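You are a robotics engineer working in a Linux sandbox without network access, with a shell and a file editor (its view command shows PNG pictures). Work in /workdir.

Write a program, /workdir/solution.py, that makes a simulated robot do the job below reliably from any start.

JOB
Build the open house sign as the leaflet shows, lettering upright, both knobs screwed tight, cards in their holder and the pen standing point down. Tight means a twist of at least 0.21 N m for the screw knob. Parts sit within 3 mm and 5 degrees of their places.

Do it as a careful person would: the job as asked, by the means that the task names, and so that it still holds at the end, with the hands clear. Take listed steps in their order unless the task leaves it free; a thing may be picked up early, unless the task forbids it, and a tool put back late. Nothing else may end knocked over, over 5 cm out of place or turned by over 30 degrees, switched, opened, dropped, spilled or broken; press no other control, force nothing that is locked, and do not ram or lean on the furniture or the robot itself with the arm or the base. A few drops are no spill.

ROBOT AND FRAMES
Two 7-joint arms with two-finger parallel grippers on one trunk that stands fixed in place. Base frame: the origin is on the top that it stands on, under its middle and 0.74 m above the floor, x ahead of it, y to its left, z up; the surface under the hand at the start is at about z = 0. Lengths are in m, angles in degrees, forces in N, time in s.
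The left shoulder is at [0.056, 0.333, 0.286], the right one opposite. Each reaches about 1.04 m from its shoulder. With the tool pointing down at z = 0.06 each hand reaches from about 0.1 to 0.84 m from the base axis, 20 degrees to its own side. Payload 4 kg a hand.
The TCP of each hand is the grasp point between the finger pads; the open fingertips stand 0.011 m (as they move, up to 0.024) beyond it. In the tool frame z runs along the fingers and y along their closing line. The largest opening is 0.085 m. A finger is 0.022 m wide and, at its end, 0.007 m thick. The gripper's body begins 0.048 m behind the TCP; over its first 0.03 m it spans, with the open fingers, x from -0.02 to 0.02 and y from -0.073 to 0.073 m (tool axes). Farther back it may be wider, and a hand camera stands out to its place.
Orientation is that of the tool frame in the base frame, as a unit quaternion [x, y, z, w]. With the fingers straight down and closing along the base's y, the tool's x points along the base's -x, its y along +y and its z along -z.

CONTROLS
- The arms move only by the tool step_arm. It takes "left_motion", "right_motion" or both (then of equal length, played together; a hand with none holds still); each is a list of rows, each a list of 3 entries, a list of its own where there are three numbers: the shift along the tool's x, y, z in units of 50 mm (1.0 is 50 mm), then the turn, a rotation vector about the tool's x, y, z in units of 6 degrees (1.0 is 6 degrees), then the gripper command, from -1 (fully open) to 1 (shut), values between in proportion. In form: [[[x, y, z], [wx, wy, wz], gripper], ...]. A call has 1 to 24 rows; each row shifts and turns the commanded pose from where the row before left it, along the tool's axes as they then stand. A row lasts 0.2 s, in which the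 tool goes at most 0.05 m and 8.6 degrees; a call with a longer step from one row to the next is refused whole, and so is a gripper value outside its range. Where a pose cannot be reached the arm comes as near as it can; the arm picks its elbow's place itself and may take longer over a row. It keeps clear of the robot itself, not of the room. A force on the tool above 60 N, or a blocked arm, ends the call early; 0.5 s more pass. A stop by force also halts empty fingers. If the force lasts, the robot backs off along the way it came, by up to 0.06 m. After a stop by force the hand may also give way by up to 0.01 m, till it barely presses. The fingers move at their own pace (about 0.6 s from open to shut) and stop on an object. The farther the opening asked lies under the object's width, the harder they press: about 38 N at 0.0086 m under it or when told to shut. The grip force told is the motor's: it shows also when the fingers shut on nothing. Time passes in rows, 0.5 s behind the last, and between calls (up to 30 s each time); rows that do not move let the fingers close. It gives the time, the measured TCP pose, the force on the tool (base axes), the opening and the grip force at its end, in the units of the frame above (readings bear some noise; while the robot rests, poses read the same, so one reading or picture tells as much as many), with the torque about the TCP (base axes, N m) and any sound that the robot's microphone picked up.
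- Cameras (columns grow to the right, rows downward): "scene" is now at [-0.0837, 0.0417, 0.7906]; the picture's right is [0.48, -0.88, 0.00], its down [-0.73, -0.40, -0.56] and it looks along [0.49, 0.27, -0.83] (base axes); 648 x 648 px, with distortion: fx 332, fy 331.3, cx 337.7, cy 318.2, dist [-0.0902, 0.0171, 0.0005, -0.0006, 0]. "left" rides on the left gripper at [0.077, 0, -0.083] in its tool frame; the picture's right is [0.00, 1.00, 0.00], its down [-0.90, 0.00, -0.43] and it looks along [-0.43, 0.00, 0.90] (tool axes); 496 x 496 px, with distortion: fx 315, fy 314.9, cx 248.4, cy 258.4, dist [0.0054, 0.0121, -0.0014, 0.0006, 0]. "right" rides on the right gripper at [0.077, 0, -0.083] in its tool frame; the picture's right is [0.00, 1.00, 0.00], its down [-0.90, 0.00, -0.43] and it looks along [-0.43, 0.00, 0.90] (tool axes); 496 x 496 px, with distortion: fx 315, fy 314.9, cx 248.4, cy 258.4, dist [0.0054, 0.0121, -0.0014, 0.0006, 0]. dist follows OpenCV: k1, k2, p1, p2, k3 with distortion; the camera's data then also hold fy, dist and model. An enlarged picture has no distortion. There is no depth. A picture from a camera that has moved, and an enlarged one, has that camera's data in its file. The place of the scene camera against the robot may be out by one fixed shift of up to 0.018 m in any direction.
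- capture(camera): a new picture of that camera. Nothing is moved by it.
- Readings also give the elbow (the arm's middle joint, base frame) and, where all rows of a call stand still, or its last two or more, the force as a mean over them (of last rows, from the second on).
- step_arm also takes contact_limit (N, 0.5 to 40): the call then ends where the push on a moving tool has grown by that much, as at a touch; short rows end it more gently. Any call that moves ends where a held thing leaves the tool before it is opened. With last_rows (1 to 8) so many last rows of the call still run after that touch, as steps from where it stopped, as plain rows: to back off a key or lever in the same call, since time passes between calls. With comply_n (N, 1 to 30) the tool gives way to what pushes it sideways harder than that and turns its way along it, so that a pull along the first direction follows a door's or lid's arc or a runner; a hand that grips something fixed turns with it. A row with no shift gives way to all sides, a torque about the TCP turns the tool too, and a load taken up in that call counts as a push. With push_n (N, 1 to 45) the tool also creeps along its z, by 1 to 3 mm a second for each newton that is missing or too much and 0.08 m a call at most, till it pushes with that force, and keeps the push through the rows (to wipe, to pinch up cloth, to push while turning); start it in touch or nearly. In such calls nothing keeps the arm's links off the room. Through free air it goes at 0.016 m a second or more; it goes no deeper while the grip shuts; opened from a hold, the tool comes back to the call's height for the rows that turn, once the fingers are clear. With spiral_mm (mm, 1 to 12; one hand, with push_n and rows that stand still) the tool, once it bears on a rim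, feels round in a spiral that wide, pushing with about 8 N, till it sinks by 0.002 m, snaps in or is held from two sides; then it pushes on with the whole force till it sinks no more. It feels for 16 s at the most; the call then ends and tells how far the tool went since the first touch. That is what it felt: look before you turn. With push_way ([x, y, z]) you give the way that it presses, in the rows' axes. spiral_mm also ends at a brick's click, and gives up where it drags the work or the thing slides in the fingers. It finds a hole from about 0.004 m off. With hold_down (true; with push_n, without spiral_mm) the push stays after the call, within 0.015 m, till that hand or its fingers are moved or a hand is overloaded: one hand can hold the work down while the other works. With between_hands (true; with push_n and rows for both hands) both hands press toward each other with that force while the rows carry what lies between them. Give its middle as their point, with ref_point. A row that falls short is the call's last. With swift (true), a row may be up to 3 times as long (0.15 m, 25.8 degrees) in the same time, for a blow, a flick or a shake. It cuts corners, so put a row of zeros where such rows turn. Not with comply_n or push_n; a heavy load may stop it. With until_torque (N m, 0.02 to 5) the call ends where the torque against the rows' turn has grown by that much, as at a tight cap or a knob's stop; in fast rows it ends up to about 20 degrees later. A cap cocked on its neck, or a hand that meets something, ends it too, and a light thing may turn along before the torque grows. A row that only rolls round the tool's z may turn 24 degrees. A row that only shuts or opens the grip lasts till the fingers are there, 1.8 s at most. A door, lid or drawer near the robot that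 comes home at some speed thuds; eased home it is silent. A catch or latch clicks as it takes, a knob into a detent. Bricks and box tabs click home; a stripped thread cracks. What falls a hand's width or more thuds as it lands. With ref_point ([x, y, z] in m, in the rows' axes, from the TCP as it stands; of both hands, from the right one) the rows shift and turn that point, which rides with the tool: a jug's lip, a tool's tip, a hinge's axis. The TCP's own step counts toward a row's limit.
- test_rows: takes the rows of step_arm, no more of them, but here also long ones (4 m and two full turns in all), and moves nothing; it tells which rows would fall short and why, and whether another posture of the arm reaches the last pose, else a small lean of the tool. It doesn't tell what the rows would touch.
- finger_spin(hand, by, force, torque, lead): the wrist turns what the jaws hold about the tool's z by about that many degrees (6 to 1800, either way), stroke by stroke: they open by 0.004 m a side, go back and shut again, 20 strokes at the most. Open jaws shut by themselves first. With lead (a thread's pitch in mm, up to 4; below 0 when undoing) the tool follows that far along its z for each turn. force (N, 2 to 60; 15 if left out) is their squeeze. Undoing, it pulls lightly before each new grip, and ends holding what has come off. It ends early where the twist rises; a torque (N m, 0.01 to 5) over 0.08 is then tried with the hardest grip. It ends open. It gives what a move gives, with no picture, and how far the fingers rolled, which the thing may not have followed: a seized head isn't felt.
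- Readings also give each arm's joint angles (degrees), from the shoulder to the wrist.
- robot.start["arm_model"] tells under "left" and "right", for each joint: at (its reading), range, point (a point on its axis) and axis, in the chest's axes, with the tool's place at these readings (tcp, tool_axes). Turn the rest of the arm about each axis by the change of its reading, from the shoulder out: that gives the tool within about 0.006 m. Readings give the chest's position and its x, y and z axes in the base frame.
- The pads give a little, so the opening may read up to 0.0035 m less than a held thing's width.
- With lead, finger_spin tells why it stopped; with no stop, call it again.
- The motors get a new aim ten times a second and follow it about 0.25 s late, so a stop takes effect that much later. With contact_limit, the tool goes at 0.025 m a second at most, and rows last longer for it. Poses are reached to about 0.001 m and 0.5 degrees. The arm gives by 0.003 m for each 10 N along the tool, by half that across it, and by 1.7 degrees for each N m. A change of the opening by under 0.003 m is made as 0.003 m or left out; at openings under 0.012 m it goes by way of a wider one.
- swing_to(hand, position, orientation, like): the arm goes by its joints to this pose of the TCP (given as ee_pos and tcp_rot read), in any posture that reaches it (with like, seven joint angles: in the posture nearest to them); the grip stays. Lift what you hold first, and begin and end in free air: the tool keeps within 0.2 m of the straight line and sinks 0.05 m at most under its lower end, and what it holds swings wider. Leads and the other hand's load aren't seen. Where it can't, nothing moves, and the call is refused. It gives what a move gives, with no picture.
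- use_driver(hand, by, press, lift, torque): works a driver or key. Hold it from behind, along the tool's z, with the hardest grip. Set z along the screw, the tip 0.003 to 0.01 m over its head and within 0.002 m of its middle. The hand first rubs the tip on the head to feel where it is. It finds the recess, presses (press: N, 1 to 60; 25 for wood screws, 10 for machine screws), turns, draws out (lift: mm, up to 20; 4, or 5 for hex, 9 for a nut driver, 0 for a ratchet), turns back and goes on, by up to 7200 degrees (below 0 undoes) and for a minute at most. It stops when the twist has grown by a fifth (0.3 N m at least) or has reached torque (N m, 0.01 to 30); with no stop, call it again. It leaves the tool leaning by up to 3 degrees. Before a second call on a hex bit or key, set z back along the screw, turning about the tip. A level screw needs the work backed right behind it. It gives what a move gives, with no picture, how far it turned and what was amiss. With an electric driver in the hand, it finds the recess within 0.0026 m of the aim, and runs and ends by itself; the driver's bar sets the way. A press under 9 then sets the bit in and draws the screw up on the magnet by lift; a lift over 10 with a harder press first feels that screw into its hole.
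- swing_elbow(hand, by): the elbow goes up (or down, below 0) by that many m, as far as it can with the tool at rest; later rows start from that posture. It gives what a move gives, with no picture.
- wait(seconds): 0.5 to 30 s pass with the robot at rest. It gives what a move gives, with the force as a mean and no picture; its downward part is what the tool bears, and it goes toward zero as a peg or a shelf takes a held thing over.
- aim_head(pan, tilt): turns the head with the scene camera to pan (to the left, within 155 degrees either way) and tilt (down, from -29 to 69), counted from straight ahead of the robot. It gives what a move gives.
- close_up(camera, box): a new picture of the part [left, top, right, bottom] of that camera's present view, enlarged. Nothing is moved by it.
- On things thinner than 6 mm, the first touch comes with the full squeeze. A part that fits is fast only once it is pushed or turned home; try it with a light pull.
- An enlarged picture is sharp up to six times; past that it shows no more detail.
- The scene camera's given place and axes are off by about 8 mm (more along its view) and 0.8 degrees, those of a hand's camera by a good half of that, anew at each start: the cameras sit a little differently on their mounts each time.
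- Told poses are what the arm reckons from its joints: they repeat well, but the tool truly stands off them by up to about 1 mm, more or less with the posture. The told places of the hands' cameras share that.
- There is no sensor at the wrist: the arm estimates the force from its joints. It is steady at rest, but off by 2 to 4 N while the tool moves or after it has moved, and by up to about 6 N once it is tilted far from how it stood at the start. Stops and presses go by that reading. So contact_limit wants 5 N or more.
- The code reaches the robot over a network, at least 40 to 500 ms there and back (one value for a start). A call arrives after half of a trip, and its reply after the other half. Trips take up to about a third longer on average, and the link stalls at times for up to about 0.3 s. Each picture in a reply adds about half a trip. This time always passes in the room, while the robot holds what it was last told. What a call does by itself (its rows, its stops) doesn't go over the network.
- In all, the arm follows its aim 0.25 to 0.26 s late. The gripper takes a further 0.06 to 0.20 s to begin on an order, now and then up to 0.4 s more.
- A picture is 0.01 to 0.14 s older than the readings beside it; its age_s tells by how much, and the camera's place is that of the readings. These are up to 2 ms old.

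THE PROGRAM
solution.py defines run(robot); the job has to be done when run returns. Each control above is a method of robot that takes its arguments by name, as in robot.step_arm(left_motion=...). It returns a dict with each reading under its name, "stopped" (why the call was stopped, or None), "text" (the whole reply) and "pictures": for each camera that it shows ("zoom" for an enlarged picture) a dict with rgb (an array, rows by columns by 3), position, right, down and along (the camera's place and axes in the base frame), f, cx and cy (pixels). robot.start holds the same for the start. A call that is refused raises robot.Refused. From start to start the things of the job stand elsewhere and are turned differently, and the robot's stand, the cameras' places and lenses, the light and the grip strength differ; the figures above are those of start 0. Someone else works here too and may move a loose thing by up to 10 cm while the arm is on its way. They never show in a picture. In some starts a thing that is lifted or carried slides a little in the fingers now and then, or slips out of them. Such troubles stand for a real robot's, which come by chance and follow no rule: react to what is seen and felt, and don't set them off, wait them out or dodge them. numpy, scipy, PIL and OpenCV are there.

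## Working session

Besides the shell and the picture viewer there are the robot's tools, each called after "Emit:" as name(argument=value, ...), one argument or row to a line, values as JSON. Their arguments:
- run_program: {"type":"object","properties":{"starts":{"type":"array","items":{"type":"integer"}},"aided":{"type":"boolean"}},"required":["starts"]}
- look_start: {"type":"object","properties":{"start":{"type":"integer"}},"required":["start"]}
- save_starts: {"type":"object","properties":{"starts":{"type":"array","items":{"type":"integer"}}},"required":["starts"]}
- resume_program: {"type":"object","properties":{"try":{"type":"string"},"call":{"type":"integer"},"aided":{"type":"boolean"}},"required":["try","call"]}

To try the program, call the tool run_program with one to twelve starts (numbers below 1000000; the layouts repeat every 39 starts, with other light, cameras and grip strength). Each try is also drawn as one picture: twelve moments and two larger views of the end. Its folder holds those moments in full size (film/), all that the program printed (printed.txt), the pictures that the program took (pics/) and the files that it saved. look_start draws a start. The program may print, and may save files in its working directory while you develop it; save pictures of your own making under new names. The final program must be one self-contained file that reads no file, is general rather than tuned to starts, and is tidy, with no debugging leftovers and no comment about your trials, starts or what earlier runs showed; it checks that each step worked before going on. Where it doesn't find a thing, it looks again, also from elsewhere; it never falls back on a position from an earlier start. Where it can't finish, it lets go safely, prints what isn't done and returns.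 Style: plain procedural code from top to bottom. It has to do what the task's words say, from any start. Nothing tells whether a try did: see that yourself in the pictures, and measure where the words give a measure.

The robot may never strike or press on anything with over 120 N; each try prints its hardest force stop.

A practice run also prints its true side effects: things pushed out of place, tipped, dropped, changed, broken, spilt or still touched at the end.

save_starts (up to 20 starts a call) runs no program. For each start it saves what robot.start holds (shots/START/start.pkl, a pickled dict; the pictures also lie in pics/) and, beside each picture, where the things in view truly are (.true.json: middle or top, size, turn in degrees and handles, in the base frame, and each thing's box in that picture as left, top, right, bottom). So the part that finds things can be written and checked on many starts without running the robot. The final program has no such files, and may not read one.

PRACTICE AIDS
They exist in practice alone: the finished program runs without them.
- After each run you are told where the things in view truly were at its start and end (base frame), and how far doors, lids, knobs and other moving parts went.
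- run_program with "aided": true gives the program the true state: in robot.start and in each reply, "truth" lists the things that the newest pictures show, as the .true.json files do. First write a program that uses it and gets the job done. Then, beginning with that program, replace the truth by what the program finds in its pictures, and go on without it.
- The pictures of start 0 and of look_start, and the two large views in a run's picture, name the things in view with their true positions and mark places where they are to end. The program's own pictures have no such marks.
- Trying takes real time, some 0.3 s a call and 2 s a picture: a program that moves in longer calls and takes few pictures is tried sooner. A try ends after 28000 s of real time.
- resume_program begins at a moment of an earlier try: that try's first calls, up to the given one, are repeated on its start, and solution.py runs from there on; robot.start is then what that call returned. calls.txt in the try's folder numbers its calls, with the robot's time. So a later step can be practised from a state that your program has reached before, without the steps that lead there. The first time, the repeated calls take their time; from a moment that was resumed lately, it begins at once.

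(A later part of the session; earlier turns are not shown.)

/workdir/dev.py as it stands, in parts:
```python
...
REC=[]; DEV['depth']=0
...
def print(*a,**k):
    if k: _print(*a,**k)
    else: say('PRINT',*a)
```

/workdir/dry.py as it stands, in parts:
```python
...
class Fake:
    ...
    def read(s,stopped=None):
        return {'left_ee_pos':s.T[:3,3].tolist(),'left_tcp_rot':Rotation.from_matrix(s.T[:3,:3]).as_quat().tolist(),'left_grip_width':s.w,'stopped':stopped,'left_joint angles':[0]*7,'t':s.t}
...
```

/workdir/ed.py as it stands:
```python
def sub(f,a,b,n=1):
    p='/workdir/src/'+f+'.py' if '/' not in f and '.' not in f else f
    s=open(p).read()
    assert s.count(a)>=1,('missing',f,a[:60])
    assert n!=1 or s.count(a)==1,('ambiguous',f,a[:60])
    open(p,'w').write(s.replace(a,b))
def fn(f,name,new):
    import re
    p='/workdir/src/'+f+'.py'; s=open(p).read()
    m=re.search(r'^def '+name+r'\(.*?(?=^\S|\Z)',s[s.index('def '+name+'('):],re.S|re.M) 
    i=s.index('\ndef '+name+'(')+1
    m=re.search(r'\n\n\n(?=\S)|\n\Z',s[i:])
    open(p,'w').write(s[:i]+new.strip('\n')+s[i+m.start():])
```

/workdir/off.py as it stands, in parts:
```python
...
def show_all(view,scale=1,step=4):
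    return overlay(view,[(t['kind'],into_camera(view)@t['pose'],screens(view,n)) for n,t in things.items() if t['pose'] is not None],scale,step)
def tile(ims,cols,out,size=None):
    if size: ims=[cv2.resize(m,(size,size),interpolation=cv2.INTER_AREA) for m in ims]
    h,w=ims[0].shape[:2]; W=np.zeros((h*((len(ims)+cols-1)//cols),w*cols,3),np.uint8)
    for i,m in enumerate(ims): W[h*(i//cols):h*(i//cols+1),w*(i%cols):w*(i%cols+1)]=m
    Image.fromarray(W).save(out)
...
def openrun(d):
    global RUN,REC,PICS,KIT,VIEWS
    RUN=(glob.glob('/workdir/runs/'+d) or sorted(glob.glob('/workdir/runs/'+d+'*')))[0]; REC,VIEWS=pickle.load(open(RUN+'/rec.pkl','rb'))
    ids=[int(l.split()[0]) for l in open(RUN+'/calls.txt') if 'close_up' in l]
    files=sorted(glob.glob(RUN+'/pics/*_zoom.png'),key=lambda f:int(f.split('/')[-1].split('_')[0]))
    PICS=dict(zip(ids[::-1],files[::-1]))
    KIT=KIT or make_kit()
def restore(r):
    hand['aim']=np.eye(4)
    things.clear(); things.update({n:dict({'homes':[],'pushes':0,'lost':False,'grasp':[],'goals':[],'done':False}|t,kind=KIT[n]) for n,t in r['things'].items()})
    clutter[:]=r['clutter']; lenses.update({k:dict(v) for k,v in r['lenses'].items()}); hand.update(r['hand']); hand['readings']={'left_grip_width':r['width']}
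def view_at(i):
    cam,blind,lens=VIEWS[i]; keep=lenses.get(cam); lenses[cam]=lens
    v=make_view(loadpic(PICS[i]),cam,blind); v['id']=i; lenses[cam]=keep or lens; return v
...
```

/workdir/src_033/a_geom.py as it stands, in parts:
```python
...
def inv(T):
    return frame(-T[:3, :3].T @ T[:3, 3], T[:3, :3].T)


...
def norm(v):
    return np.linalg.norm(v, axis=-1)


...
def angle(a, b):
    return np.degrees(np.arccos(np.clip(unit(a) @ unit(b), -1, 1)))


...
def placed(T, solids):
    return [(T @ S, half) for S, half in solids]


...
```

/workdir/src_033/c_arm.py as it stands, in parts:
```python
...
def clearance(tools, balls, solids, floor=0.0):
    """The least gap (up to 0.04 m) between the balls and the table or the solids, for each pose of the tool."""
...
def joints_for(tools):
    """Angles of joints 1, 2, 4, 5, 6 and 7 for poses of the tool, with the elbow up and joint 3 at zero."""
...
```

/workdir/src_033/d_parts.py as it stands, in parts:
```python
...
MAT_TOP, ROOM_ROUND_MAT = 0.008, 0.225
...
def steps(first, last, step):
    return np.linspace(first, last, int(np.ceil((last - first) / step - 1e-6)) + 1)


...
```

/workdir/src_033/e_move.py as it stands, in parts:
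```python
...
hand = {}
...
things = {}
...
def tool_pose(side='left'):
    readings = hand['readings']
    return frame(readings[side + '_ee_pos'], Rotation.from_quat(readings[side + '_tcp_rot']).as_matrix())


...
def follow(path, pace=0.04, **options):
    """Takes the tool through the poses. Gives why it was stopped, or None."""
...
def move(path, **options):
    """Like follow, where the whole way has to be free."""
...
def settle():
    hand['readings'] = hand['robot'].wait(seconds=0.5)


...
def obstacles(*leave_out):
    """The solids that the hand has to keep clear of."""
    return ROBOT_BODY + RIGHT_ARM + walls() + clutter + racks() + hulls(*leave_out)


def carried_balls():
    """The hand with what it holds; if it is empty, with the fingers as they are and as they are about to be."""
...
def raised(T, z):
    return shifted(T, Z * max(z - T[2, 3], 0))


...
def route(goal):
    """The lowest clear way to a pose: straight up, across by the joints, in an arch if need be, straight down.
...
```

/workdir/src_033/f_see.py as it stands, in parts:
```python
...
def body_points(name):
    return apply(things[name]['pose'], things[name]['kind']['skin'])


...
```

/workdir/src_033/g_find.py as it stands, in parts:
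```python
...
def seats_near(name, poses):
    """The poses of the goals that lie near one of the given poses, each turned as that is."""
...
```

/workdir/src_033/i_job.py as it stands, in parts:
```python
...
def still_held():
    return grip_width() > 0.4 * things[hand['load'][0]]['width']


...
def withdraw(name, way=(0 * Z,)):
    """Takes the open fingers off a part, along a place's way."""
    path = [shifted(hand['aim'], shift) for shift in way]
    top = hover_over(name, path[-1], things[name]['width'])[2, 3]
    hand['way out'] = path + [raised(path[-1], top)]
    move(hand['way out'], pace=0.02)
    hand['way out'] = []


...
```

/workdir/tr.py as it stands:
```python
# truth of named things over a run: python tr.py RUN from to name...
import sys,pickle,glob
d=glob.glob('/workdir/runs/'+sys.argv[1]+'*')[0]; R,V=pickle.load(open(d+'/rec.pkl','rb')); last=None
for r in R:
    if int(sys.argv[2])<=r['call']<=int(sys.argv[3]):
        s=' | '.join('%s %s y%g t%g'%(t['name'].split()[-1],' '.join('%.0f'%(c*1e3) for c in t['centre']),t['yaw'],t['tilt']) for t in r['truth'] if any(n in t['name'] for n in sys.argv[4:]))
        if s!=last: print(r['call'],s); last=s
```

```bash
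cd /workdir && grep -n "=== bring" runs/033_start286/log.txt; awk '/=== bring rail/{f=1} /=== bring holder/{f=0} f' runs/033_start286/log.txt | grep -v "swing\|stop: step_arm contact" | awk '/ fit /{if(p!="" && k!=$1)print p; p=$0; k=$1; next} {if(p!=""){print p; p=""}; print}' | cut -c1-170
```

```text
77: 65 164.0 === bring first knob
125:128 260.6 === bring second knob
169:184 348.1 === bring first post
192:219 402.5 === bring second post
218:252 454.2 === bring green strip
251:292 516.4 === bring red panel
276:330 569.0 === bring blue strip
300:368 614.8 === bring rail
323:402 657.8 === bring first knob
351:435 893.6 === bring second knob
402:505 1167.8 === bring holder
433:531 1202.7 === bring cards
479:601 1317.5 === bring pen
368 614.8 === bring rail
377 626.9    fit rail pic 372 n 27 sh 0.96 p 0.91 (0.4298 0.3403 0.0250 y90.1 t0.0) err[-0.2  0.3  0. ] T[y-90 t0] 
377 626.9 plan rail cost 0.9 tool (0.430 0.328 0.044 lean 12 cam -90) grasp [  0. -12.  24.] w22  to [0.329, 0.34, 0.182] t0 0.1s
380 635.6    fit rail pic 380 n 1 sh 0.95 p 0.94 (0.4298 0.3400 0.0250 y90.1 t0.0) err[-0.2 -0.   0. ] T[y-90 t0] 
380 635.6 plan rail cost -3.4 tool (0.430 0.328 0.044 lean 12 cam -90) grasp [  0. -12.  24.] w22  to [0.329, 0.34, 0.182] t0 0.1s
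384 641.1 grip 0.000 -> 0.0218 26.6
390 646.3    fit rail pic 389 n 1 sh 0.62 p 0.98 (0.3290 0.3443 0.2201 y90.0 t0.2) err[-0.   4.3  1.1] T[y-90 t0] amiss 0.16
390 646.3 load moved [ 0.4  0.1 -0.6 -0.1  0.2  0.1] host shift [ 0.  -0.2 -0.   0.   0.  -0.1] w 0.0218
397 653.8    fit rail pic 396 n 1 sh 0.87 p 0.97 (0.3289 0.3404 0.1873 y90.0 t0.1) err[-1.1  0.4  0.3] T[y-90 t0] 
397 653.8 load moved [ 0.1  0.  -0.1 -0.1 -0.2 -0. ] host shift [0. 0. 0. 0. 0. 0.] w 0.0218
397 653.8 lowered short 0.5 feel [0. 0. 0.] off [-0.29 -0.33] (0.330 0.328 0.206 lean 12 cam -90) F [0.0, -0.1, -0.3]
398 655.3 grip 0.031 -> 0.0308 0.0
402 657.8    fit rail pic 401 n 1 sh 0.88 p 0.97 (0.3290 0.3403 0.1872 y90.0 t0.2) err[-1.   0.3  0.2] T[y-90 t0] 
402 657.8 in place rail [-0.4  0.   0.2 -0.   0.2  0. ]
402 657.8 === bring first knob
402 657.8 NOT IN PLACE first knob [  86.3 -221.6 -184.    -0.     0.   148.2]
402 657.8 plan first knob cost 0.2 tool (0.416 0.021 0.047 lean 0 cam -77) grasp [ 0.  0. 39.] w30  to [0.329, 0.438, 0.192] t0 0.2s
406 665.7    fit first knob pic 406 n 1 sh 0.75 p 0.93 (0.4157 0.0214 0.0267 y-121.8 t0.0) err[-0.3  0.4 -0.3] T[y23 t0] 
406 665.7 plan first knob cost -3.9 tool (0.416 0.021 0.047 lean 0 cam -77) grasp [ 0.  0. 39.] w30  to [0.329, 0.438, 0.192] t0 0.2s
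410 672.6 grip 0.000 -> 0.0296 27.3
416 680.0    fit first knob pic 415 n 1 sh 0.39 p 0.89 (0.3286 0.4378 0.2526 y-120.1 t0.5) err[-0.4  0.8  1.6] T[y24 t0] amiss 0.11
416 680.0 load moved [ 0.3  0.1  0.4 -0.   0.6 -0. ] host shift [-0.1  0.  -0.   0.   0.   0. ] w 0.0296
420 688.1 lowered short 6.8 feel [0.  4.5 0. ] off [-4.58 -0.62] (0.325 0.438 0.238 lean 0 cam -75) F [0.0, -0.7, 0.3]
424 693.0 lowered short 5.4 feel [0. 0. 0.] off [ 0.17 -0.16] (0.330 0.438 0.237 lean 1 cam -75) F [-0.2, -0.3, 1.3]
426 695.8 grip 0.039 -> 0.0386 0.1
428 696.7    spin: 940.0 [0.3294, 0.437, 0.2248] [0.16, -0.04, 0.1]
429 769.0    spin: 900.0 [0.327, 0.4377, 0.2223] [0.2, 0.01, -0.01]
430 840.4    stop: finger_spin the twist at the wrist rose to the torque asked for F [-0.3, 0.1, 1.6] w 0.0445
430 840.4    spin: 312.0 [0.3282, 0.4389, 0.2213] [0.03, -0.02, -0.04]
431 879.3    stop: finger_spin the twist at the wrist rose to the torque asked for F [-0.2, -0.1, 1.0] w 0.0445
431 879.3    spin: 3.0 [0.3285, 0.4393, 0.2212] [-0.03, -0.05, -0.03]
435 893.6    fit first knob pic 434 n 1 sh 0.81 p 0.95 (0.3294 0.4380 0.2107 y-135.1 t0.1) err[-0.6  0.   0.7] T[y8 t0] 
435 893.6 in place first knob [  0.    0.1   0.1  -0.2  -0.  134.9]
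435 893.6 === bring second knob
435 893.6 NOT IN PLACE second knob [ 126.1  -61.3 -184.    -0.    -0.   -20.9]
435 893.6 plan second knob cost 0.0 tool (0.455 0.181 0.043 lean 0 cam -51) grasp [ 0.  0. 35.] w30  to [0.329, 0.243, 0.192] t0 0.3s
439 899.5    fit second knob pic 439 n 1 sh 0.77 p 0.94 (0.4555 0.1808 0.0267 y69.1 t0.0) err[-0.5 -0.2 -0.3] T[y84 t0] 
439 899.5 plan second knob cost -4.0 tool (0.456 0.181 0.043 lean 0 cam -51) grasp [ 0.  0. 35.] w30  to [0.329, 0.243, 0.192] t0 0.3s
443 905.7 grip 0.000 -> 0.0296 26.7
449 911.1    fit second knob pic 448 n 1 sh 0.42 p 0.84 (0.3294 0.2427 0.2538 y74.8 t0.3) err[-0.6 -0.3  3.8] T[y90 t1] amiss 0.38
449 911.1 load moved [ 1.2 -0.   0.   0.1  0.2 -0. ] host shift [-0.1  0.1  0.1  0.   0.   0. ] w 0.0296
453 916.6 lowered short 13.2 feel [0.  4.5 0. ] off [-3.39 -2.96] (0.325 0.241 0.240 lean 0 cam -45) F [-1.5, -0.2, -0.3]
453 916.6 TROUBLE in put : the second knob does not catch its stud
455 919.4 PRINT the second knob does not catch its stud; trying again
460 923.7    fit second knob pic 459 n 1 sh 0.86 p 0.92 (0.4544 0.1917 0.0518 y74.8 t1.7) err[ 0.4 -0.3  0.8] T[y90 t1] 
460 923.7 load moved [-0.7  0.2  3.6 -0.   1.7  0. ] host shift [0. 0. 0. 0. 0. 0.] w 0.0296
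464 931.8 lowered short 0.4 feel [0. 0. 0.] off [0.24 0.47] (0.455 0.191 0.047 lean 2 cam -45) F [-0.8, 0.0, 1.7]
465 932.8 grip 0.039 -> 0.0386 0.0
469 935.3    fit second knob pic 468 n 1 sh 0.79 p 0.94 (0.4550 0.1915 0.0267 y74.6 t0.0) err[-0.  -0.5 -0.3] T[y90 t0] 
473 939.9    fit base pic 472 n 1 sh 0.80 p 0.88 (0.2946 0.3402 0.0210 y90.0 t0.0) err[-0.4  0.2  0. ] T[y-90 t0] 
473 939.9 NOT IN PLACE second knob [ 125.6  -51.1 -184.    -0.     0.   -15.4]
473 939.9 plan second knob cost 0.2 tool (0.455 0.192 0.043 lean 0 cam -0) grasp [ 0.  0. 35.] w30  to [0.329, 0.243, 0.192] t0 0.3s
476 945.0    fit second knob pic 476 n 1 sh 0.76 p 0.90 (0.4549 0.1917 0.0267 y74.6 t0.0) err[-0.1 -0.3 -0.3] T[y90 t0] 
476 945.0 plan second knob cost -3.9 tool (0.455 0.192 0.043 lean 0 cam -0) grasp [ 0.  0. 35.] w30  to [0.329, 0.243, 0.192] t0 0.3s
480 951.2 grip 0.000 -> 0.0300 26.9
486 956.7    fit second knob pic 485 n 1 sh 0.50 p 0.82 (0.3304 0.2430 0.2550 y75.2 t0.8) err[-0.6  0.   5. ] T[y90 t0] amiss 0.47
486 956.7 load moved [ 0.4  0.1  0.1 -0.   0.5  0. ] host shift [ 0.6 -0.  -0.1  0.   0.   0. ] w 0.03
490 962.5 lowered short 9.0 feel [0.  4.5 0. ] off [ 0.63 -3.89] (0.330 0.239 0.236 lean 1 cam 0) F [0.4, 0.4, 1.1]
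494 967.1 lowered short 7.5 feel [0. 0. 0.] off [ 0.34 -0.17] (0.330 0.243 0.235 lean 1 cam -0) F [0.1, 1.4, 1.5]
496 969.4 grip 0.039 -> 0.0382 0.1
498 970.7    spin: 870.0 [0.3298, 0.2424, 0.2281] [0.15, -0.01, -0.01]
499 1032.7    spin: 900.0 [0.3292, 0.2433, 0.2249] [0.08, -0.11, -0.02]
500 1104.4    stop: finger_spin the twist at the wrist rose to the torque asked for F [-1.2, -0.9, -1.0] w 0.0445
500 1104.4    spin: 373.0 [0.3295, 0.2425, 0.223] [0.17, -0.2, -0.1]
501 1153.6    stop: finger_spin the twist at the wrist rose to the torque asked for F [-1.3, 0.0, 0.8] w 0.0445
501 1153.6    spin: 1.0 [0.3293, 0.2426, 0.223] [0.05, -0.18, -0.04]
505 1167.8    fit second knob pic 504 n 1 sh 0.81 p 0.92 (0.3295 0.2425 0.2107 y60.0 t0.0) err[-0.5  0.5  0.7] T[y73 t0] 
505 1167.8 in place second knob [  0.1  -0.2   0.1  -0.    0.  -30. ]
```

```bash
cd /workdir && awk '$1>=505 && $1<=601' runs/033_start286/log.txt | awk '/ fit /{if(p!="" && k!=$1)print p; p=$0; k=$1; next} {if(p!=""){print p; p=""}; print}' | cut -c1-190; python tr.py 033_start286 500 640 "card" "base"; sed -n 532,562p runs/033_start286/calls.txt | cut -c1-220
```

```text
505 1167.8    fit second knob pic 504 n 1 sh 0.81 p 0.92 (0.3295 0.2425 0.2107 y60.0 t0.0) err[-0.5  0.5  0.7] T[y73 t0] 
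505 1167.8 in place second knob [  0.1  -0.2   0.1  -0.    0.  -30. ]
505 1167.8 === bring holder
505 1167.8 plan holder cost 6.5 tool (0.208 0.017 0.045 lean 45 cam -36) grasp [  0. -16.  37.] w26  to [0.264, 0.38, 0.029] t8 0.0s
509 1173.5    fit holder pic 509 n 1 sh 0.75 p 0.71 (0.2221 0.0065 0.0221 y142.8 t0.9) err[ 0.1 -0.5  0.1] T[y-37 t0] 
509 1173.5 plan holder cost 2.2 tool (0.209 0.016 0.045 lean 45 cam -36) grasp [  0. -16.  37.] w26  to [0.264, 0.38, 0.029] t8 0.0s
513 1179.0 grip 0.000 -> 0.0261 27.2
517 1186.3    swing [-36.7, 7.7, 25.7, 124.0, -26.9, 89.6, -12.9] -> [-56.9, 7.7, 3.1, 123.4, -26.2, 87.9, -16.1]
522 1192.3    fit holder pic 521 n 1 sh 0.62 p 0.58 (0.2673 0.3812 0.0581 y-89.8 t8.1) err[4.3 0.2 0.1] T[y90 t8] amiss 0.35
522 1192.3 load moved [ 0.3 -0.1 -0.2 -0.2  0.   0. ] host shift [ 0.7 -0.1  0.1  0.   0.   0. ] w 0.0261
525 1195.7    stop: step_arm contact F [0.1, -0.5, 1.4] w 0.0261
526 1198.3 lowered short 0.5 feel [0. 0. 0.] off [ 0.8  -0.02] (0.260 0.364 0.065 lean 46 cam 82) F [3.9, -1.5, 1.0]
527 1199.7 grip 0.035 -> 0.0347 0.1
531 1202.7    fit holder pic 530 n 1 sh 0.60 p 0.61 (0.2643 0.3810 0.0408 y-90.7 t0.3) err[-0.7  0.  -0.2] T[y90 t0] 
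531 1202.7 in place holder [ -0.4   0.8  -0.2  -0.4   0.3 179.3]
531 1202.7 === bring cards
531 1202.7 plan cards cost 7.1 tool (0.466 -0.025 0.063 lean 38 cam 83) grasp [ 0. 48. 55.] w14  to [0.264, 0.381, 0.031] t0 0.2s
537 1223.8    fit cards pic 537 n 1 sh 0.90 p 0.94 (0.4715 0.0230 0.0335 y83.2 t0.0) err[-0.5 -0.  -0.5] T[y83 t0] 
537 1223.8 plan cards cost 2.6 tool (0.466 -0.025 0.063 lean 38 cam 83) grasp [ 0. 48. 55.] w14  to [0.264, 0.381, 0.031] t0 0.2s
541 1229.5 grip 0.000 -> 0.0140 27.3
546 1242.8    swing [-102.6, 13.1, -54.6, 103.7, -14.4, 96.8, 137.3] -> [-56.9, 6.8, 1.0, 105.1, -19.5, 100.5, 149.9]
551 1250.5    fit cards pic 550 n 1 sh 0.72 p 0.98 (0.2637 0.3868 0.0868 y-90.1 t4.5) err[-0.3  4.8 -0.2] T[y-90 t4] amiss 0.27
551 1250.5 load moved [ 2.3  0.3 -1.1  0.2 -5.   0.2] host shift [-0.2 -0.3  0.2  0.   0.   0. ] w 0.014
551 1250.5 TROUBLE in put : the cards has slid too far in the fingers
553 1256.9 PRINT the cards has slid too far in the fingers; trying again
559 1265.3    fit cards pic 558 n 1 sh 0.88 p 0.98 (0.4354 0.1930 0.0620 y-119.7 t0.1) err[-0.6 -0.  -0. ] T[y-120 t1] 
559 1265.3 load moved [ 0.1 -0.  -0.2  0.1 -0.1  0.1] host shift [0. 0. 0. 0. 0. 0.] w 0.014
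562 1268.5    stop: step_arm contact F [-0.2, -0.1, 2.5] w 0.014
563 1270.7 lowered short 0.2 feel [0. 0. 0.] off [1.2  0.63] (0.461 0.234 0.061 lean 43 cam -119) F [-0.2, -0.4, 2.3]
564 1271.8 grip 0.023 -> 0.0226 0.0
568 1274.3    fit cards pic 567 n 11 sh 0.86 p 0.96 (0.4355 0.1922 0.0335 y-119.7 t0.0) err[-0.5  0.2 -0.5] T[y-120 t0] 
574 1284.2    fit base pic 573 n 1 sh 0.79 p 0.88 (0.2946 0.3402 0.0210 y90.0 t0.0) err[-0.4  0.2  0. ] T[y-90 t0] 
574 1284.2 NOT IN PLACE cards [ 171.1 -189.   -23.    -0.     0.   150.2]
574 1284.2 plan cards cost 4.9 tool (0.459 0.234 0.063 lean 45 cam 60) grasp [ 0. 48. 55.] w14  to [0.264, 0.381, 0.031] t0 0.4s
578 1290.5    fit cards pic 578 n 1 sh 0.73 p 0.79 (0.4357 0.1917 0.0335 y-119.9 t0.0) err[-0.3 -0.3 -0.5] T[y-120 t0] 
578 1290.5 plan cards cost 0.4 tool (0.460 0.233 0.063 lean 45 cam 60) grasp [ 0. 48. 55.] w14  to [0.264, 0.381, 0.031] t0 0.4s
582 1296.4 grip 0.000 -> 0.0140 26.6
590 1306.4    fit cards pic 589 n 1 sh 0.78 p 0.93 (0.2643 0.3842 0.0909 y-90.3 t1.1) err[-0.7  2.2 -0.1] T[y-90 t1] amiss 0.22
590 1306.4 load moved [ 0.4  0.2 -0.3 -0.1 -0.1  0.3] host shift [ 0.2 -0.2  0.4  0.   0.   0. ] w 0.014
596 1312.6    fit cards pic 595 n 1 sh 0.85 p 0.86 (0.2631 0.3809 0.0568 y-90.3 t0.4) err[-0.9 -0.1  0.8] T[y-90 t0] 
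596 1312.6 load moved [-0.8 -0.1 -0.4 -0.1  0.5 -0. ] host shift [0. 0. 0. 0. 0. 0.] w 0.014
596 1312.6 lowered short 0.3 feel [0. 0. 0.] off [-0.51 -0.29] (0.264 0.428 0.086 lean 45 cam 90) F [0.4, -0.5, 4.3]
597 1314.5 grip 0.023 -> 0.0230 0.1
601 1317.5    fit cards pic 600 n 1 sh 0.86 p 0.97 (0.2634 0.3811 0.0560 y-89.9 t0.2) err[-0.6  0.1 -1. ] T[y-90 t0] 
601 1317.5 in place cards [  -0.8    0.1   -0.5    0.1    0.3 -179.9]
601 1317.5 === bring pen
505 holder 222 7 22 y-37 t0 | pack 472 23 34 y83 t0 | base 295 340 21 y-90 t0
522 holder 263 381 58 y90 t8 | pack 472 23 34 y83 t0 | base 295 340 21 y-90 t0
531 holder 265 381 41 y90 t0 | pack 472 23 34 y83 t0 | base 295 340 21 y-90 t0
537 holder 265 381 41 y90 t0 | pack 472 23 34 y83 t0
551 holder 265 381 41 y90 t0 | pack 264 382 87 y-90 t4 | base 295 340 21 y-90 t0
559 holder 265 381 41 y90 t0 | pack 436 193 62 y-120 t1 | base 295 340 21 y-90 t0
568 holder 265 381 41 y90 t0 | pack 436 192 34 y-120 t0 | base 295 340 21 y-90 t0
590 holder 265 381 41 y90 t0 | pack 265 382 91 y-90 t1 | base 295 340 21 y-90 t0
596 holder 264 381 41 y90 t0 | pack 264 381 56 y-90 t0 | base 295 340 21 y-90 t0
601 holder 264 381 41 y90 t0 | pack 264 381 57 y-90 t0 | base 295 340 21 y-90 t0
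532 1214.8 s step_arm
533 1220.2 s step_arm
534 1221.1 s step_arm
535 1222.7 s step_arm
536 1223.8 s wait
537 1223.9 s close_up
538 1225.0 s step_arm
539 1225.9 s step_arm
540 1228.2 s step_arm
541 1229.5 s step_arm
542 1230.7 s step_arm
543 1232.2 s step_arm
544 1237.6 s step_arm
545 1242.8 s step_arm
546 1246.2 s swing_to
547 1248.4 s step_arm
548 1249.4 s step_arm
549 1250.5 s wait
550 1250.7 s close_up
551 1250.9 s close_up
552 1256.1 s wait
553 1256.9 s step_arm
554 1259.1 s step_arm
555 1261.9 s step_arm
556 1264.1 s step_arm
557 1265.3 s wait
558 1265.4 s close_up
559 1265.6 s close_up
560 1267.3 s step_arm
561 1268.5 s wait
562 1269.6 s step_arm
```

```bash
cd /workdir && cat src/e_move.py; sed -n 140,234p src/h_plan.py
```

```text
# ---------------------------------------------------------------- moving the left arm

# robot, readings, aim (the commanded pose), opening, load (a part's name and its pose in the tool's frame),
# way out (the poses that lead from a tight place into free air)
hand = {}
# by name: kind, pose (None while unknown), the solids of its rack, and how far the work on it has come
things = {}
# solids for whatever else stands on the table
clutter = []


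class Trouble(Exception):
    """A step did not work."""


class NoGrip(Trouble):
    """A part lies where the fingers cannot get at it."""


class NotFound(Trouble):
    """A part was looked for everywhere and not seen."""


def tool_pose(side='left'):
    readings = hand['readings']
    return frame(readings[side + '_ee_pos'], Rotation.from_quat(readings[side + '_tcp_rot']).as_matrix())


def grip_width():
    return hand['readings']['left_grip_width']


def rows_along(start, path, grip, pace=0.04):
    rows = []
    for goal in path:
        shift, spin = goal[:3, 3] - start[:3, 3], offset(inv(start) @ goal)[3:]
        count = int(max(1, np.ceil(norm(shift) / pace), np.ceil(norm(spin) / 7.5)))
        for i in range(count):
            axes = (start @ nudge(np.r_[0, 0, 0, spin * i / count]))[:3, :3]
            rows.append([(axes.T @ shift / count / 0.05).tolist(), (spin / count / 6).tolist(), grip])
        start = goal
    return rows


def grip_command():
    return float(np.clip(1 - 2 * hand['opening'] / WIDEST, -1, 1))


def follow(path, pace=0.04, **options):
    """Takes the tool through the poses. Gives why it was stopped, or None."""
    rows = rows_along(hand['aim'], path, grip_command(), pace)
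    for i in range(0, len(rows), 24):
        hand['readings'] = hand['robot'].step_arm(left_motion=rows[i:i + 24], **options)
        stopped = hand['readings']['stopped']
        if stopped:
            settle()
            hand['aim'] = tool_pose()
            return stopped
    hand['aim'] = path[-1]
    return None


def move(path, **options):
    """Like follow, where the whole way has to be free."""
    stopped = follow(path, **options)
    if stopped:
        raise Trouble('the arm was stopped: ' + stopped)
    miss = offset(inv(path[-1]) @ tool_pose())
    if norm(miss[:3]) > 0.006 or norm(miss[3:]) > 2:
        raise Trouble('the arm fell short of its aim')


def settle():
    hand['readings'] = hand['robot'].wait(seconds=0.5)


def set_opening(width):
    """Opens or shuts the fingers, and gives the opening that they reach."""
    hand['opening'] = min(width, WIDEST)
    follow([hand['aim']])
    return grip_width()


def walls():
    """The table stands in a corner: solids beyond the mat's far side and beyond its left end."""
    if things['mat']['pose'] is None:
        return []
    x, y = body_points('mat')[:, :2].max(0) + ROOM_ROUND_MAT
    return [solid([x + 0.025, -2, 0], [2, 2, 2]), solid([-2, y, 0], [2, 2, 2])]


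def obstacles(*leave_out):
    """The solids that the hand has to keep clear of."""
    return ROBOT_BODY + RIGHT_ARM + walls() + clutter + racks() + hulls(*leave_out)


def carried_balls():
    """The hand with what it holds; if it is empty, with the fingers as they are and as they are about to be."""
    if not hand['load']:
        return np.vstack(balls_at([grip_width(), hand['opening']]))
    name, within = hand['load']
    points = apply(within, things[name]['kind']['skin'])
    return np.vstack([balls_at(grip_width()), np.c_[points, np.full(len(points), 0.001)]])


def raised(T, z):
    return shifted(T, Z * max(z - T[2, 3], 0))


def lifted(T, z):
    """The pose raised toward a height, as far as the wrist can keep the tool's attitude."""
    poses = np.array([raised(T, height) for height in steps(T[2, 3], max(z, T[2, 3]), 0.01)])
    joints = joints_for(poses)
    easy = (joints[:, 4] < 114) & (joints[:, 2] > 8) & (joints[:, 2] < 145) & (np.abs(joints[:, 3]) < 120)
    return poses[max(np.argmin(np.r_[easy, False]) - 1, 0)]


def route(goal):
    """The lowest clear way to a pose: straight up, across by the joints, in an arch if need be, straight down.

    Near its ends it may have less room than in between."""
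    start, balls = hand['aim'], carried_balls()
    solids = obstacles(hand['load'] and hand['load'][0])
    best, best_gap = None, 0.003
    for arch, crest in [(0, 0.5), *grid([12, 24, 36], [0.5, 0.15, 0.85])]:
        for z in steps(min(start[2, 3], goal[2, 3], 0.55), 0.56, 0.015):
            ends = np.array([lifted(start, z), lifted(goal, z)])
            joints = joints_for(ends)
            length = max(np.abs(joints[1] - joints[0]).max() / 2, 100 * norm(ends[1, :3, 3] - ends[0, :3, 3]))
            joints = np.linspace(*joints, 2 + int(length + 2 * arch))
            joints[:, 1] -= np.interp(np.linspace(0, 1, len(joints)), [0, crest, 1], [0, arch, 0])
            across = tools_for(joints)
            from_ends = np.minimum(*[np.arange(len(across))[::way] for way in (1, -1)])
            gap = np.min(clearance(across, balls, solids) / np.clip(0.3 + 0.1 * from_ends, 0, 1))
            if gap > best_gap + 0.0002 * arch and np.allclose(across[[0, -1]], ends, atol=1e-4):
                best, best_gap = [ends[0], *across[3:-2:3], ends[1]], gap
            if best_gap > 0.02:
                return best
        if best is not None and best_gap > 0.02 - 0.0006 * arch:
            break
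    if best is None:
        raise Trouble('there is no clear way for the arm')
    return best


def square_elbow():
    """Brings the elbow back over the arm's line, which keeps the wrist's joints where they were planned."""
    j1, j2, j4, j5, j6, j7 = joints_for(hand['aim'][None])[0].tolist()
    room = clearance(hand['aim'][None], carried_balls(), obstacles(hand['load'] and hand['load'][0]))[0]
    if abs(hand['readings']['left_joint angles'][2]) > 20 and room > 0.02:
        try:
            hand['readings'] = hand['robot'].swing_to(
                hand='left', position=hand['aim'][:3, 3].tolist(), like=[j1, j2, 0, j4, j5, j6, j7],
                orientation=Rotation.from_matrix(hand['aim'][:3, :3]).as_quat().tolist())
        except hand['robot'].Refused:
            pass


def travel(goal):
    path = route(goal)
    if path[0][2, 3] > hand['aim'][2, 3] + 0.002:
        move(path[:1])
    move(path[1:])
    square_elbow()
    if goal[2, 3] < hand['aim'][2, 3] - 0.0001:
        move([goal], pace=0.03)


def park_right_arm():
    """Lifts the right hand, then swings it off to its own side."""
    start, shoulder = tool_pose('right'), SHOULDER * [1, -1, 1]
    swings = np.linspace(0, -25 - heading(start[:3, 3] - shoulder), 9)
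    rows = rows_along(start, [about(shoulder, turn(Z, swing)) @ raised(start, 0.42) for swing in swings], -1)
    for i in range(0, len(rows), 24):
        hand['readings'] = hand['robot'].step_arm(right_motion=rows[i:i + 24])
        if np.min(costs + onward['costs']) > 3 * REGRASP_COST and len(onward['places']) == len(goals):
            add_rests(name, onward)
        totals = costs + onward['costs']
        totals[:, onward['grasp']] -= 4
        place, grasp = np.unravel_index(np.argmin(totals), totals.shape)
        if totals[place, grasp] < np.inf:
            onward['grasp'] = thing['grasp'] = [grasp]
            return dict(tool=tools[grasp], width=kind['widths'][grasp], opening=openings[grasp],
                        askew=wider > 0, start=start, place=onward['places'][place], cost=totals[place, grasp])
    raise NoGrip('there is no way to grip the ' + name)


def place_for_load(places):
    """The best of the places for the part as it sits in the hand, with its pose there; None if none will do."""
    name, within = hand['load']
    width = np.array([grip_width()])
    options = [place_costs(name, place, RELEASE_PLAY, inv(within)[None], width) + (place,) for place in places]
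    cost, tool, place = min(options, key=lambda option: option[0][0], default=([np.inf], None, None))
    return dict(place, pose=tool[0] @ within) if cost[0] < np.inf else None


def leaning_place(place):
    """The part's pose at the place, leaning within its give if the hand needs that; None if that is not enough."""
    name, within = hand['load']
    width = np.array([grip_width()] * 5)
    leans = np.array([0, 0.5, -0.5, 1, -1]) * place['give']
    poses = np.array([about(place['pose'][:3, 3], turn(hand['aim'][:3, 1], lean)) @ place['pose'] for lean in leans])
    costs = tool_costs(poses @ inv(within), width, place, RELEASE_PLAY, obstacles(name))
    costs += 8 * (leans / place['give']) ** 2
    return poses[np.argmin(costs)] if costs.min() < np.inf else None


def settled(name, pose):
    """How a part would lie after being pushed to a pose."""
    kind = things[name]['kind']
    up = max(np.vstack([pose[:3, :3].T, -pose[:3, :3].T]), key=lambda axis: axis[2])
    if not kind['lumps']:
        pose = about(apply(pose, kind['middle']), turn(unit(np.cross(up, Z)), angle(up, Z))) @ pose
    level = resting(kind, frame(R=pose[:3, :3]), apply(pose, kind['middle'])[None, :2], np.zeros(1))[0]
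    prop = None if kind['lumps'] else propped(name, level, 0.005)
    return level if prop is None else prop


def pushing_way(name, way, far):
    """The tool's first and last pose as the shut fingers push a part by its rear; None if there is no room for that."""
    thing, fingers = things[name], balls_at(0)
    middle, body = middle_of(name), placed(thing['pose'], thing['kind']['cores'])
    line = middle[:2] - np.outer(steps(0, 0.13, 0.001), way[:2])
    tops = heights(line, body)
    rear = np.flatnonzero(tops).max()
    top, floors = tops[:rear + 1][-4:].max(), floor_at(line[rear] + np.outer(steps(-0.03, far, 0.005), way[:2]))
    floor = floors[floors < top].max(initial=0)
    tools = []
    for z in (floor + 0.002, max(top - 0.007, floor + 0.002)):
        for lean, yaw in grid([0, 20, -20, 35, -35], [0, 90, 180, 270]):
            attitude = turn(Z, heading(way)) @ turn(Y, lean) @ turn(Z, yaw) @ DOWN
            tips = apply(attitude, fingers[fingers[:, 3] == 0, :3])
            front = tips[np.argmax(tips @ way)]
            if z + front[2] - tips[:, 2].min() < top - 0.0025:
                at_rear = np.r_[line[rear], z - tips[:, 2].min()]
                tools.append(shifted(attitude, at_rear - (front @ way + PUSH_RUN) * way))
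    if not tools:
        return None
    tools, shut, stroke = np.array(tools), np.zeros(len(tools)), (far + PUSH_RUN) * way
    costs = tool_costs(tools, shut, make_place(np.eye(4)), 0, obstacles(name) + body)
    costs += tool_costs(tools, shut, dict(make_place(np.eye(4)), way=np.array([0 * Z, stroke])), 0, obstacles(name))
    return (tools[np.argmin(costs)], shifted(tools[np.argmin(costs)], stroke)) if costs.min() < np.inf else None


def plan_push(name, goals):
    """Chooses a push after which a lying part can be gripped; failing that, one that takes it toward a free spot.

    Gives the tool's first and last pose, and the part's pose afterwards."""
    thing, kind, solids, onward = things[name], things[name]['kind'], obstacles(name), goal_costs(name, goals)
    add_rests(name, onward)
    box, half = placed(thing['pose'], [kind['outline']])[0]
    skin = apply(box, skeleton([(np.eye(4), half)], 0.006)) + 0.003 * Z
    spots = np.array([*free_spots(name, thing['pose'], 12), things['mat']['pose'][:2, 3] + [0, 0.46]])
    veers, options = [0, 4, -4, 8, -8], []
    for side, far in grid(range(0, 360, 30 if kind['lumps'] else 90), PUSHES if np.ptp(skin[:, 2]) < 0.07 else []):
        for veer in veers:
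            turned = about(box[:3, 3], turn(Z, veer))
            way = apply(turn(Z, heading(box[:3, np.argmax(half)]) + side + veer), X)
            swept = apply(turned, skin) + np.outer(steps(0, far, 0.005), way)[:, None]
            caught = any(buried(swept, [each]).mean(1).max() > buried(skin, [each]).mean() + 0.01 for each in solids)
            ends = not caught and pushing_way(name, way, far)
            if ends:
                start = dict(make_place(settled(name, shifted(turned @ thing['pose'], far * way)), 0.03), go=backed_off)
                picks = place_costs(name, start, PICK_PLAY + 0.01, kind['grasps'], kind['widths'])[0] + kind['costs']
                remote = norm(spots - (box[:3, 3] + far * way)[:2]).min()
                options.append((min(np.min(picks + onward['costs']) + 60 * far, 200 + remote), *ends, start['pose']))
                break
    if not options:
        raise NoGrip('there is no way to grip the ' + name)
    return min(options, key=lambda option: option[0])[1:]
```

```bash
cd /workdir && cat > t30.py <<'E'
__name__='x'; exec(open('/workdir/bs.py').read())
openrun('033_start286')
r=[r for r in REC if r['call']==551][-1]; restore(r)
r2=[r for r in REC if r['call']==559][0]
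name=hand['load'][0]
hand['load']=name, inv(r['axes'])@r['result']['pose']
print('aim',hand['aim'].round(3), 'way out',[p[:3,3].round(4) for p in hand['way out']])
print('joints',joints_for(hand['aim'][None]))
hand['aim']=hand['way out'][-1]
goal=r2['hand']['aim']; print('goal',goal[:3,3],joints_for(goal[None]))
path=route(goal); solids=obstacles(name)
ups=np.array([raised(hand['aim'],z) for z in steps(hand['aim'][2,3],path[0][2,3],0.02)])
for T in [*ups,*path]:
    gaps={n:clearance(T[None],carried_balls(),placed(t['pose'],t['kind']['hull']),-1)[0] for n,t in things.items() if n!=name}
    n=min(gaps,key=gaps.get)
    print(T[:3,3].round(3),'lean %.0f'%angle(T[:3,2],-Z),joints_for(T[None])[0].round(0),n,round(gaps[n]*1e3,1))
vs=[view_at(i) for i in (550,551,558,559)]
tile([show_all(v,1,8) for v in vs],2,'a.png',640)
E
python t30.py
```

```text
aim [[ 0.001 -1.     0.001  0.264]
 [-0.793 -0.001 -0.609  0.429]
 [ 0.609  0.    -0.793  0.118]
 [ 0.     0.     0.     1.   ]] way out [array([0.264, 0.429, 0.118]), array([0.244, 0.429, 0.124])]
joints [[-50.636  30.895 123.55  -26.761  59.145 161.393]]
goal [0.46  0.233 0.09 ] [[ -6.63   48.705  92.774 -34.825  71.087 147.8  ]]
[0.244 0.429 0.124] lean 37 [-53.  29. 125. -25.  60. 163.] holder 7.6
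[0.244 0.429 0.143] lean 37 [-53.  26. 124. -24.  63. 161.] rail 12.8
[0.244 0.429 0.161] lean 37 [-53.  24. 123. -23.  66. 159.] first knob 19.5
[0.244 0.429 0.18 ] lean 37 [-53.  21. 122. -23.  70. 158.] first knob 19.6
[0.244 0.429 0.198] lean 37 [-53.  19. 121. -22.  73. 156.] first knob 20.6
[0.244 0.429 0.217] lean 37 [-53.  17. 119. -22.  77. 155.] first knob 25.6
[0.244 0.429 0.236] lean 37 [-53.  15. 117. -22.  80. 153.] first knob 34.8
[0.244 0.429 0.254] lean 37 [-53.  13. 116. -22.  83. 152.] mat 40.0
[0.244 0.429 0.273] lean 37 [-53.  11. 114. -21.  87. 151.] mat 40.0
[0.244 0.429 0.291] lean 37 [-53.  10. 112. -21.  90. 149.] mat 40.0
[0.244 0.429 0.31 ] lean 37 [-53.   9. 109. -21.  94. 148.] mat 40.0
[0.244 0.429 0.31 ] lean 37 [-53.   9. 109. -21.  94. 148.] mat 40.0
[0.27  0.426 0.312] lean 38 [-49.  11. 106. -23.  94. 146.] mat 40.0
[0.296 0.418 0.314] lean 38 [-44.  13. 103. -24.  94. 144.] first knob 33.7
[0.321 0.408 0.315] lean 39 [-39.  15. 100. -25.  95. 143.] first knob 31.9
[0.347 0.393 0.316] lean 39 [-35.  18.  97. -26.  95. 141.] first knob 38.7
[0.371 0.375 0.316] lean 40 [-30.  20.  94. -27.  95. 139.] mat 40.0
[0.393 0.353 0.316] lean 40 [-25.  22.  91. -28.  96. 137.] second knob 38.3
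[0.414 0.327 0.315] lean 41 [-21.  24.  88. -30.  96. 136.] second knob 38.9
[0.432 0.299 0.314] lean 41 [-16.  27.  85. -31.  97. 134.] mat 40.0
[0.448 0.267 0.312] lean 42 [-11.  29.  82. -32.  97. 132.] mat 40.0
[0.46  0.233 0.31 ] lean 43 [ -7.  31.  79. -33.  97. 130.] mat 40.0
```

View /workdir/a.png

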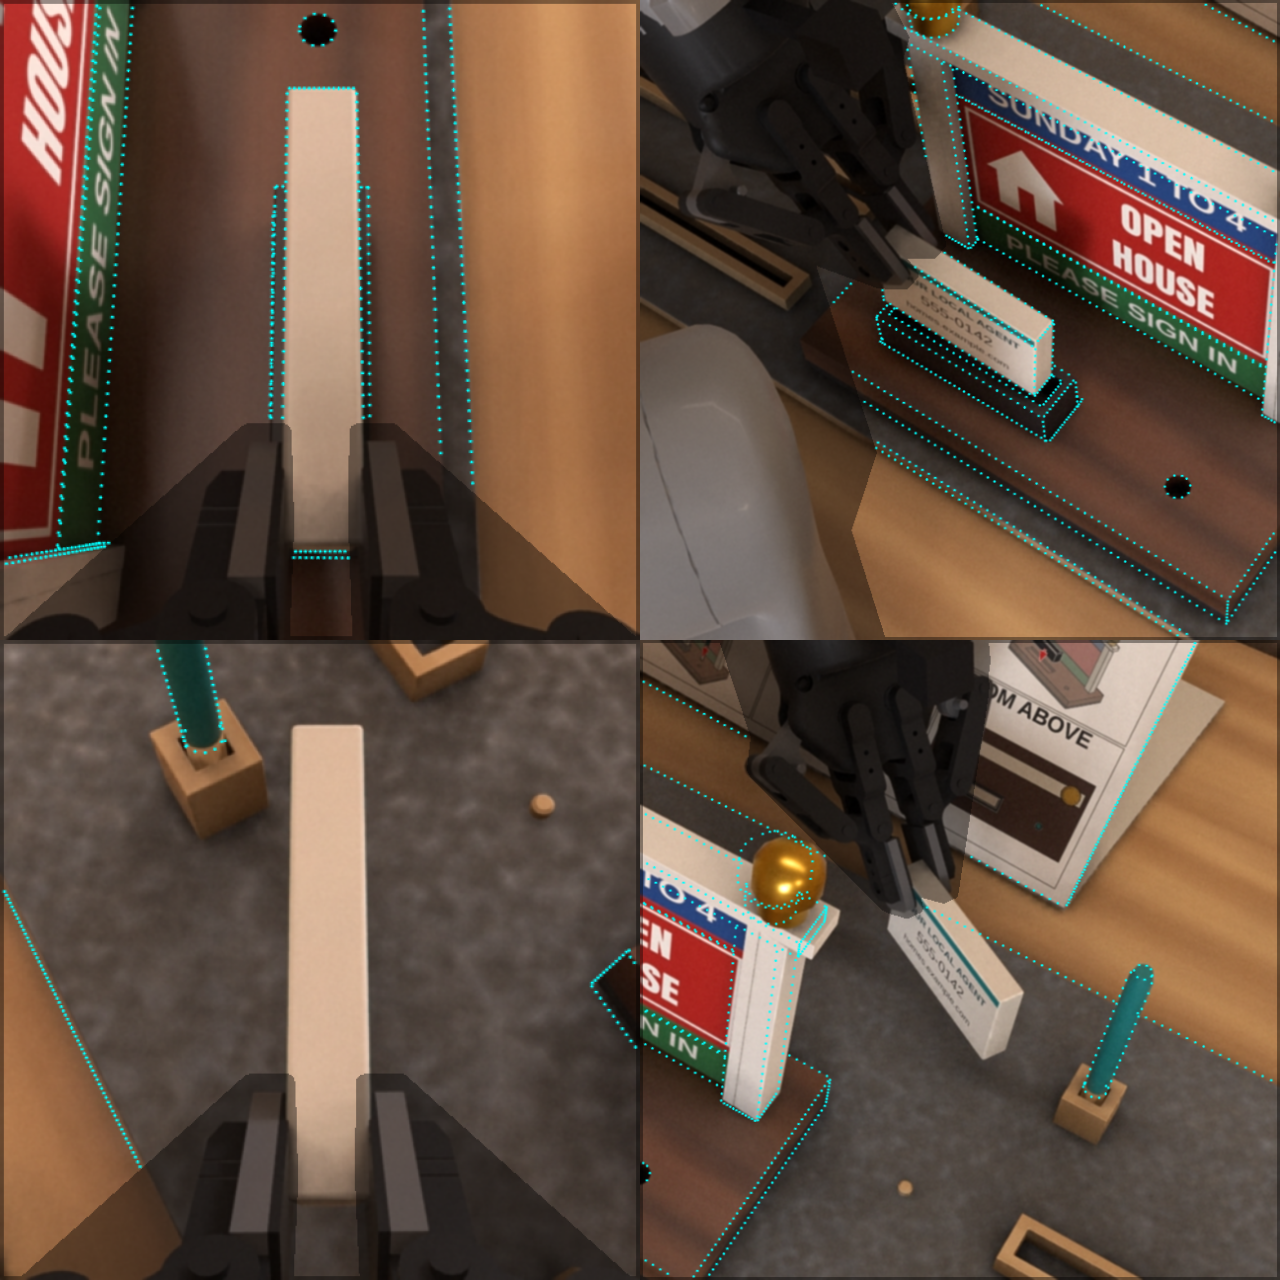

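```bash
cd /workdir && cat ed.py && python - <<'E'
exec(open('/workdir/ed.py').read())
sub('i_job','''    hand['way out'] = path + [raised(path[-1], top)]
    move(hand['way out'], pace=0.02)''','''    hand['way out'] = path[1:] + [raised(path[-1], top)]
    move(hand['way out'], pace=0.02)''')
fn('i_job','recover','''def note_loss(name):
    """Notes where a part that has left the fingers is likely to be: in the seat that it was over, else on the mat."""
    thing = things[name]
    thing['pose'] = hand['aim'] @ hand['load'][1]
    seats = seats_near(name, [thing['pose']], [1, 1, 0])
    fall = thing['pose'][2, 3] - seats[0][2, 3] if seats else body_points(name)[:, 2].min() - MAT_TOP
    thing['pose'][2, 3] -= fall
    hand['load'], thing['lost'] = None, True


def recover(name):
    """After a trouble: notes a part that is lost or a grasp that failed, and gets the hand back out into free air."""
    settle()
    hand['aim'] = tool_pose()
    thing, grasps = things[name], things[name]['kind']['grasps']
    if hand['load'] and not still_held():
        note_loss(name)
    elif thing['grasp']:
        thing['doubts'] += 3.0 * (norm((grasps - grasps[thing['grasp']]).reshape(-1, 16)) < 0.3)
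    thing.update(sure=False, grasp=[])
    way, hand['way out'] = hand['way out'], []
    if way:
        height = max(hand['aim'][2, 3], way[0][2, 3])
        follow([raised(pose, height) for pose in [hand['aim'], *way[1:]]], pace=0.015, contact_limit=15)
''')
E
cat sl2.py | head -30; grep -n "way out" src/*.py
```

```text
def sub(f,a,b,n=1):
    p='/workdir/src/'+f+'.py' if '/' not in f and '.' not in f else f
    s=open(p).read()
    assert s.count(a)>=1,('missing',f,a[:60])
    assert n!=1 or s.count(a)==1,('ambiguous',f,a[:60])
    open(p,'w').write(s.replace(a,b))
def fn(f,name,new):
    import re
    p='/workdir/src/'+f+'.py'; s=open(p).read()
    m=re.search(r'^def '+name+r'\(.*?(?=^\S|\Z)',s[s.index('def '+name+'('):],re.S|re.M) 
    i=s.index('\ndef '+name+'(')+1
    m=re.search(r'\n\n\n(?=\S)|\n\Z',s[i:])
    open(p,'w').write(s[:i]+new.strip('\n')+s[i+m.start():])
import glob,re,collections
seen=set(); lifts=collections.Counter(); slips=collections.Counter()
for d in sorted(glob.glob('runs/0[0-3]*')):
    try: L=open(d+'/log.txt').read().splitlines()
    except: continue
    st=d.split('start')[-1]; name=None; ev=[]; k=0
    for i,l in enumerate(L):
        m=re.search(r'=== bring (.*)',l)
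        if m: name=m[1]
        if 'grip 0.000' in l and name: lifts[name.split()[-1] if name.split()[-1] in('knob','post') else name]+=1; k+=1; c0=int(l.split()[0])
        if 'held thing left' in l and 'stop:' in l:
            ev.append('%s#%d+%d row%s'%(name,k,int(l.split()[0])-c0,re.search(r'row (\d+)',l)[1])); slips[name.split()[-1] if name.split()[-1] in('knob','post') else name]+=1
    if ev: print(d[5:],ev)
print(lifts,slips)
src/e_move.py:5:# way out (the poses that lead from a tight place into free air)
src/i_job.py:279:    hand['way out'] = way[1:]
src/i_job.py:290:    hand['way out'] = []
src/i_job.py:300:    hand['way out'] = [hand['aim']]
src/i_job.py:302:    hand['way out'] = []
src/i_job.py:354:    hand['way out'] = [holding_at(shifted(place['pose'], shift)) for shift in way[1:]]
src/i_job.py:356:        move(hand['way out'][:1], pace=0.015)
src/i_job.py:382:    hand['way out'] = path[1:] + [raised(path[-1], top)]
src/i_job.py:383:    move(hand['way out'], pace=0.02)
src/i_job.py:384:    hand['way out'] = []
src/i_job.py:414:    hand['way out'] = [hover_over(name, tool, thing['width'])]
src/i_job.py:466:    way, hand['way out'] = hand['way out'], []
src/i_job.py:600:    hand['aim'], hand['way out'] = tool_pose(), []
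```

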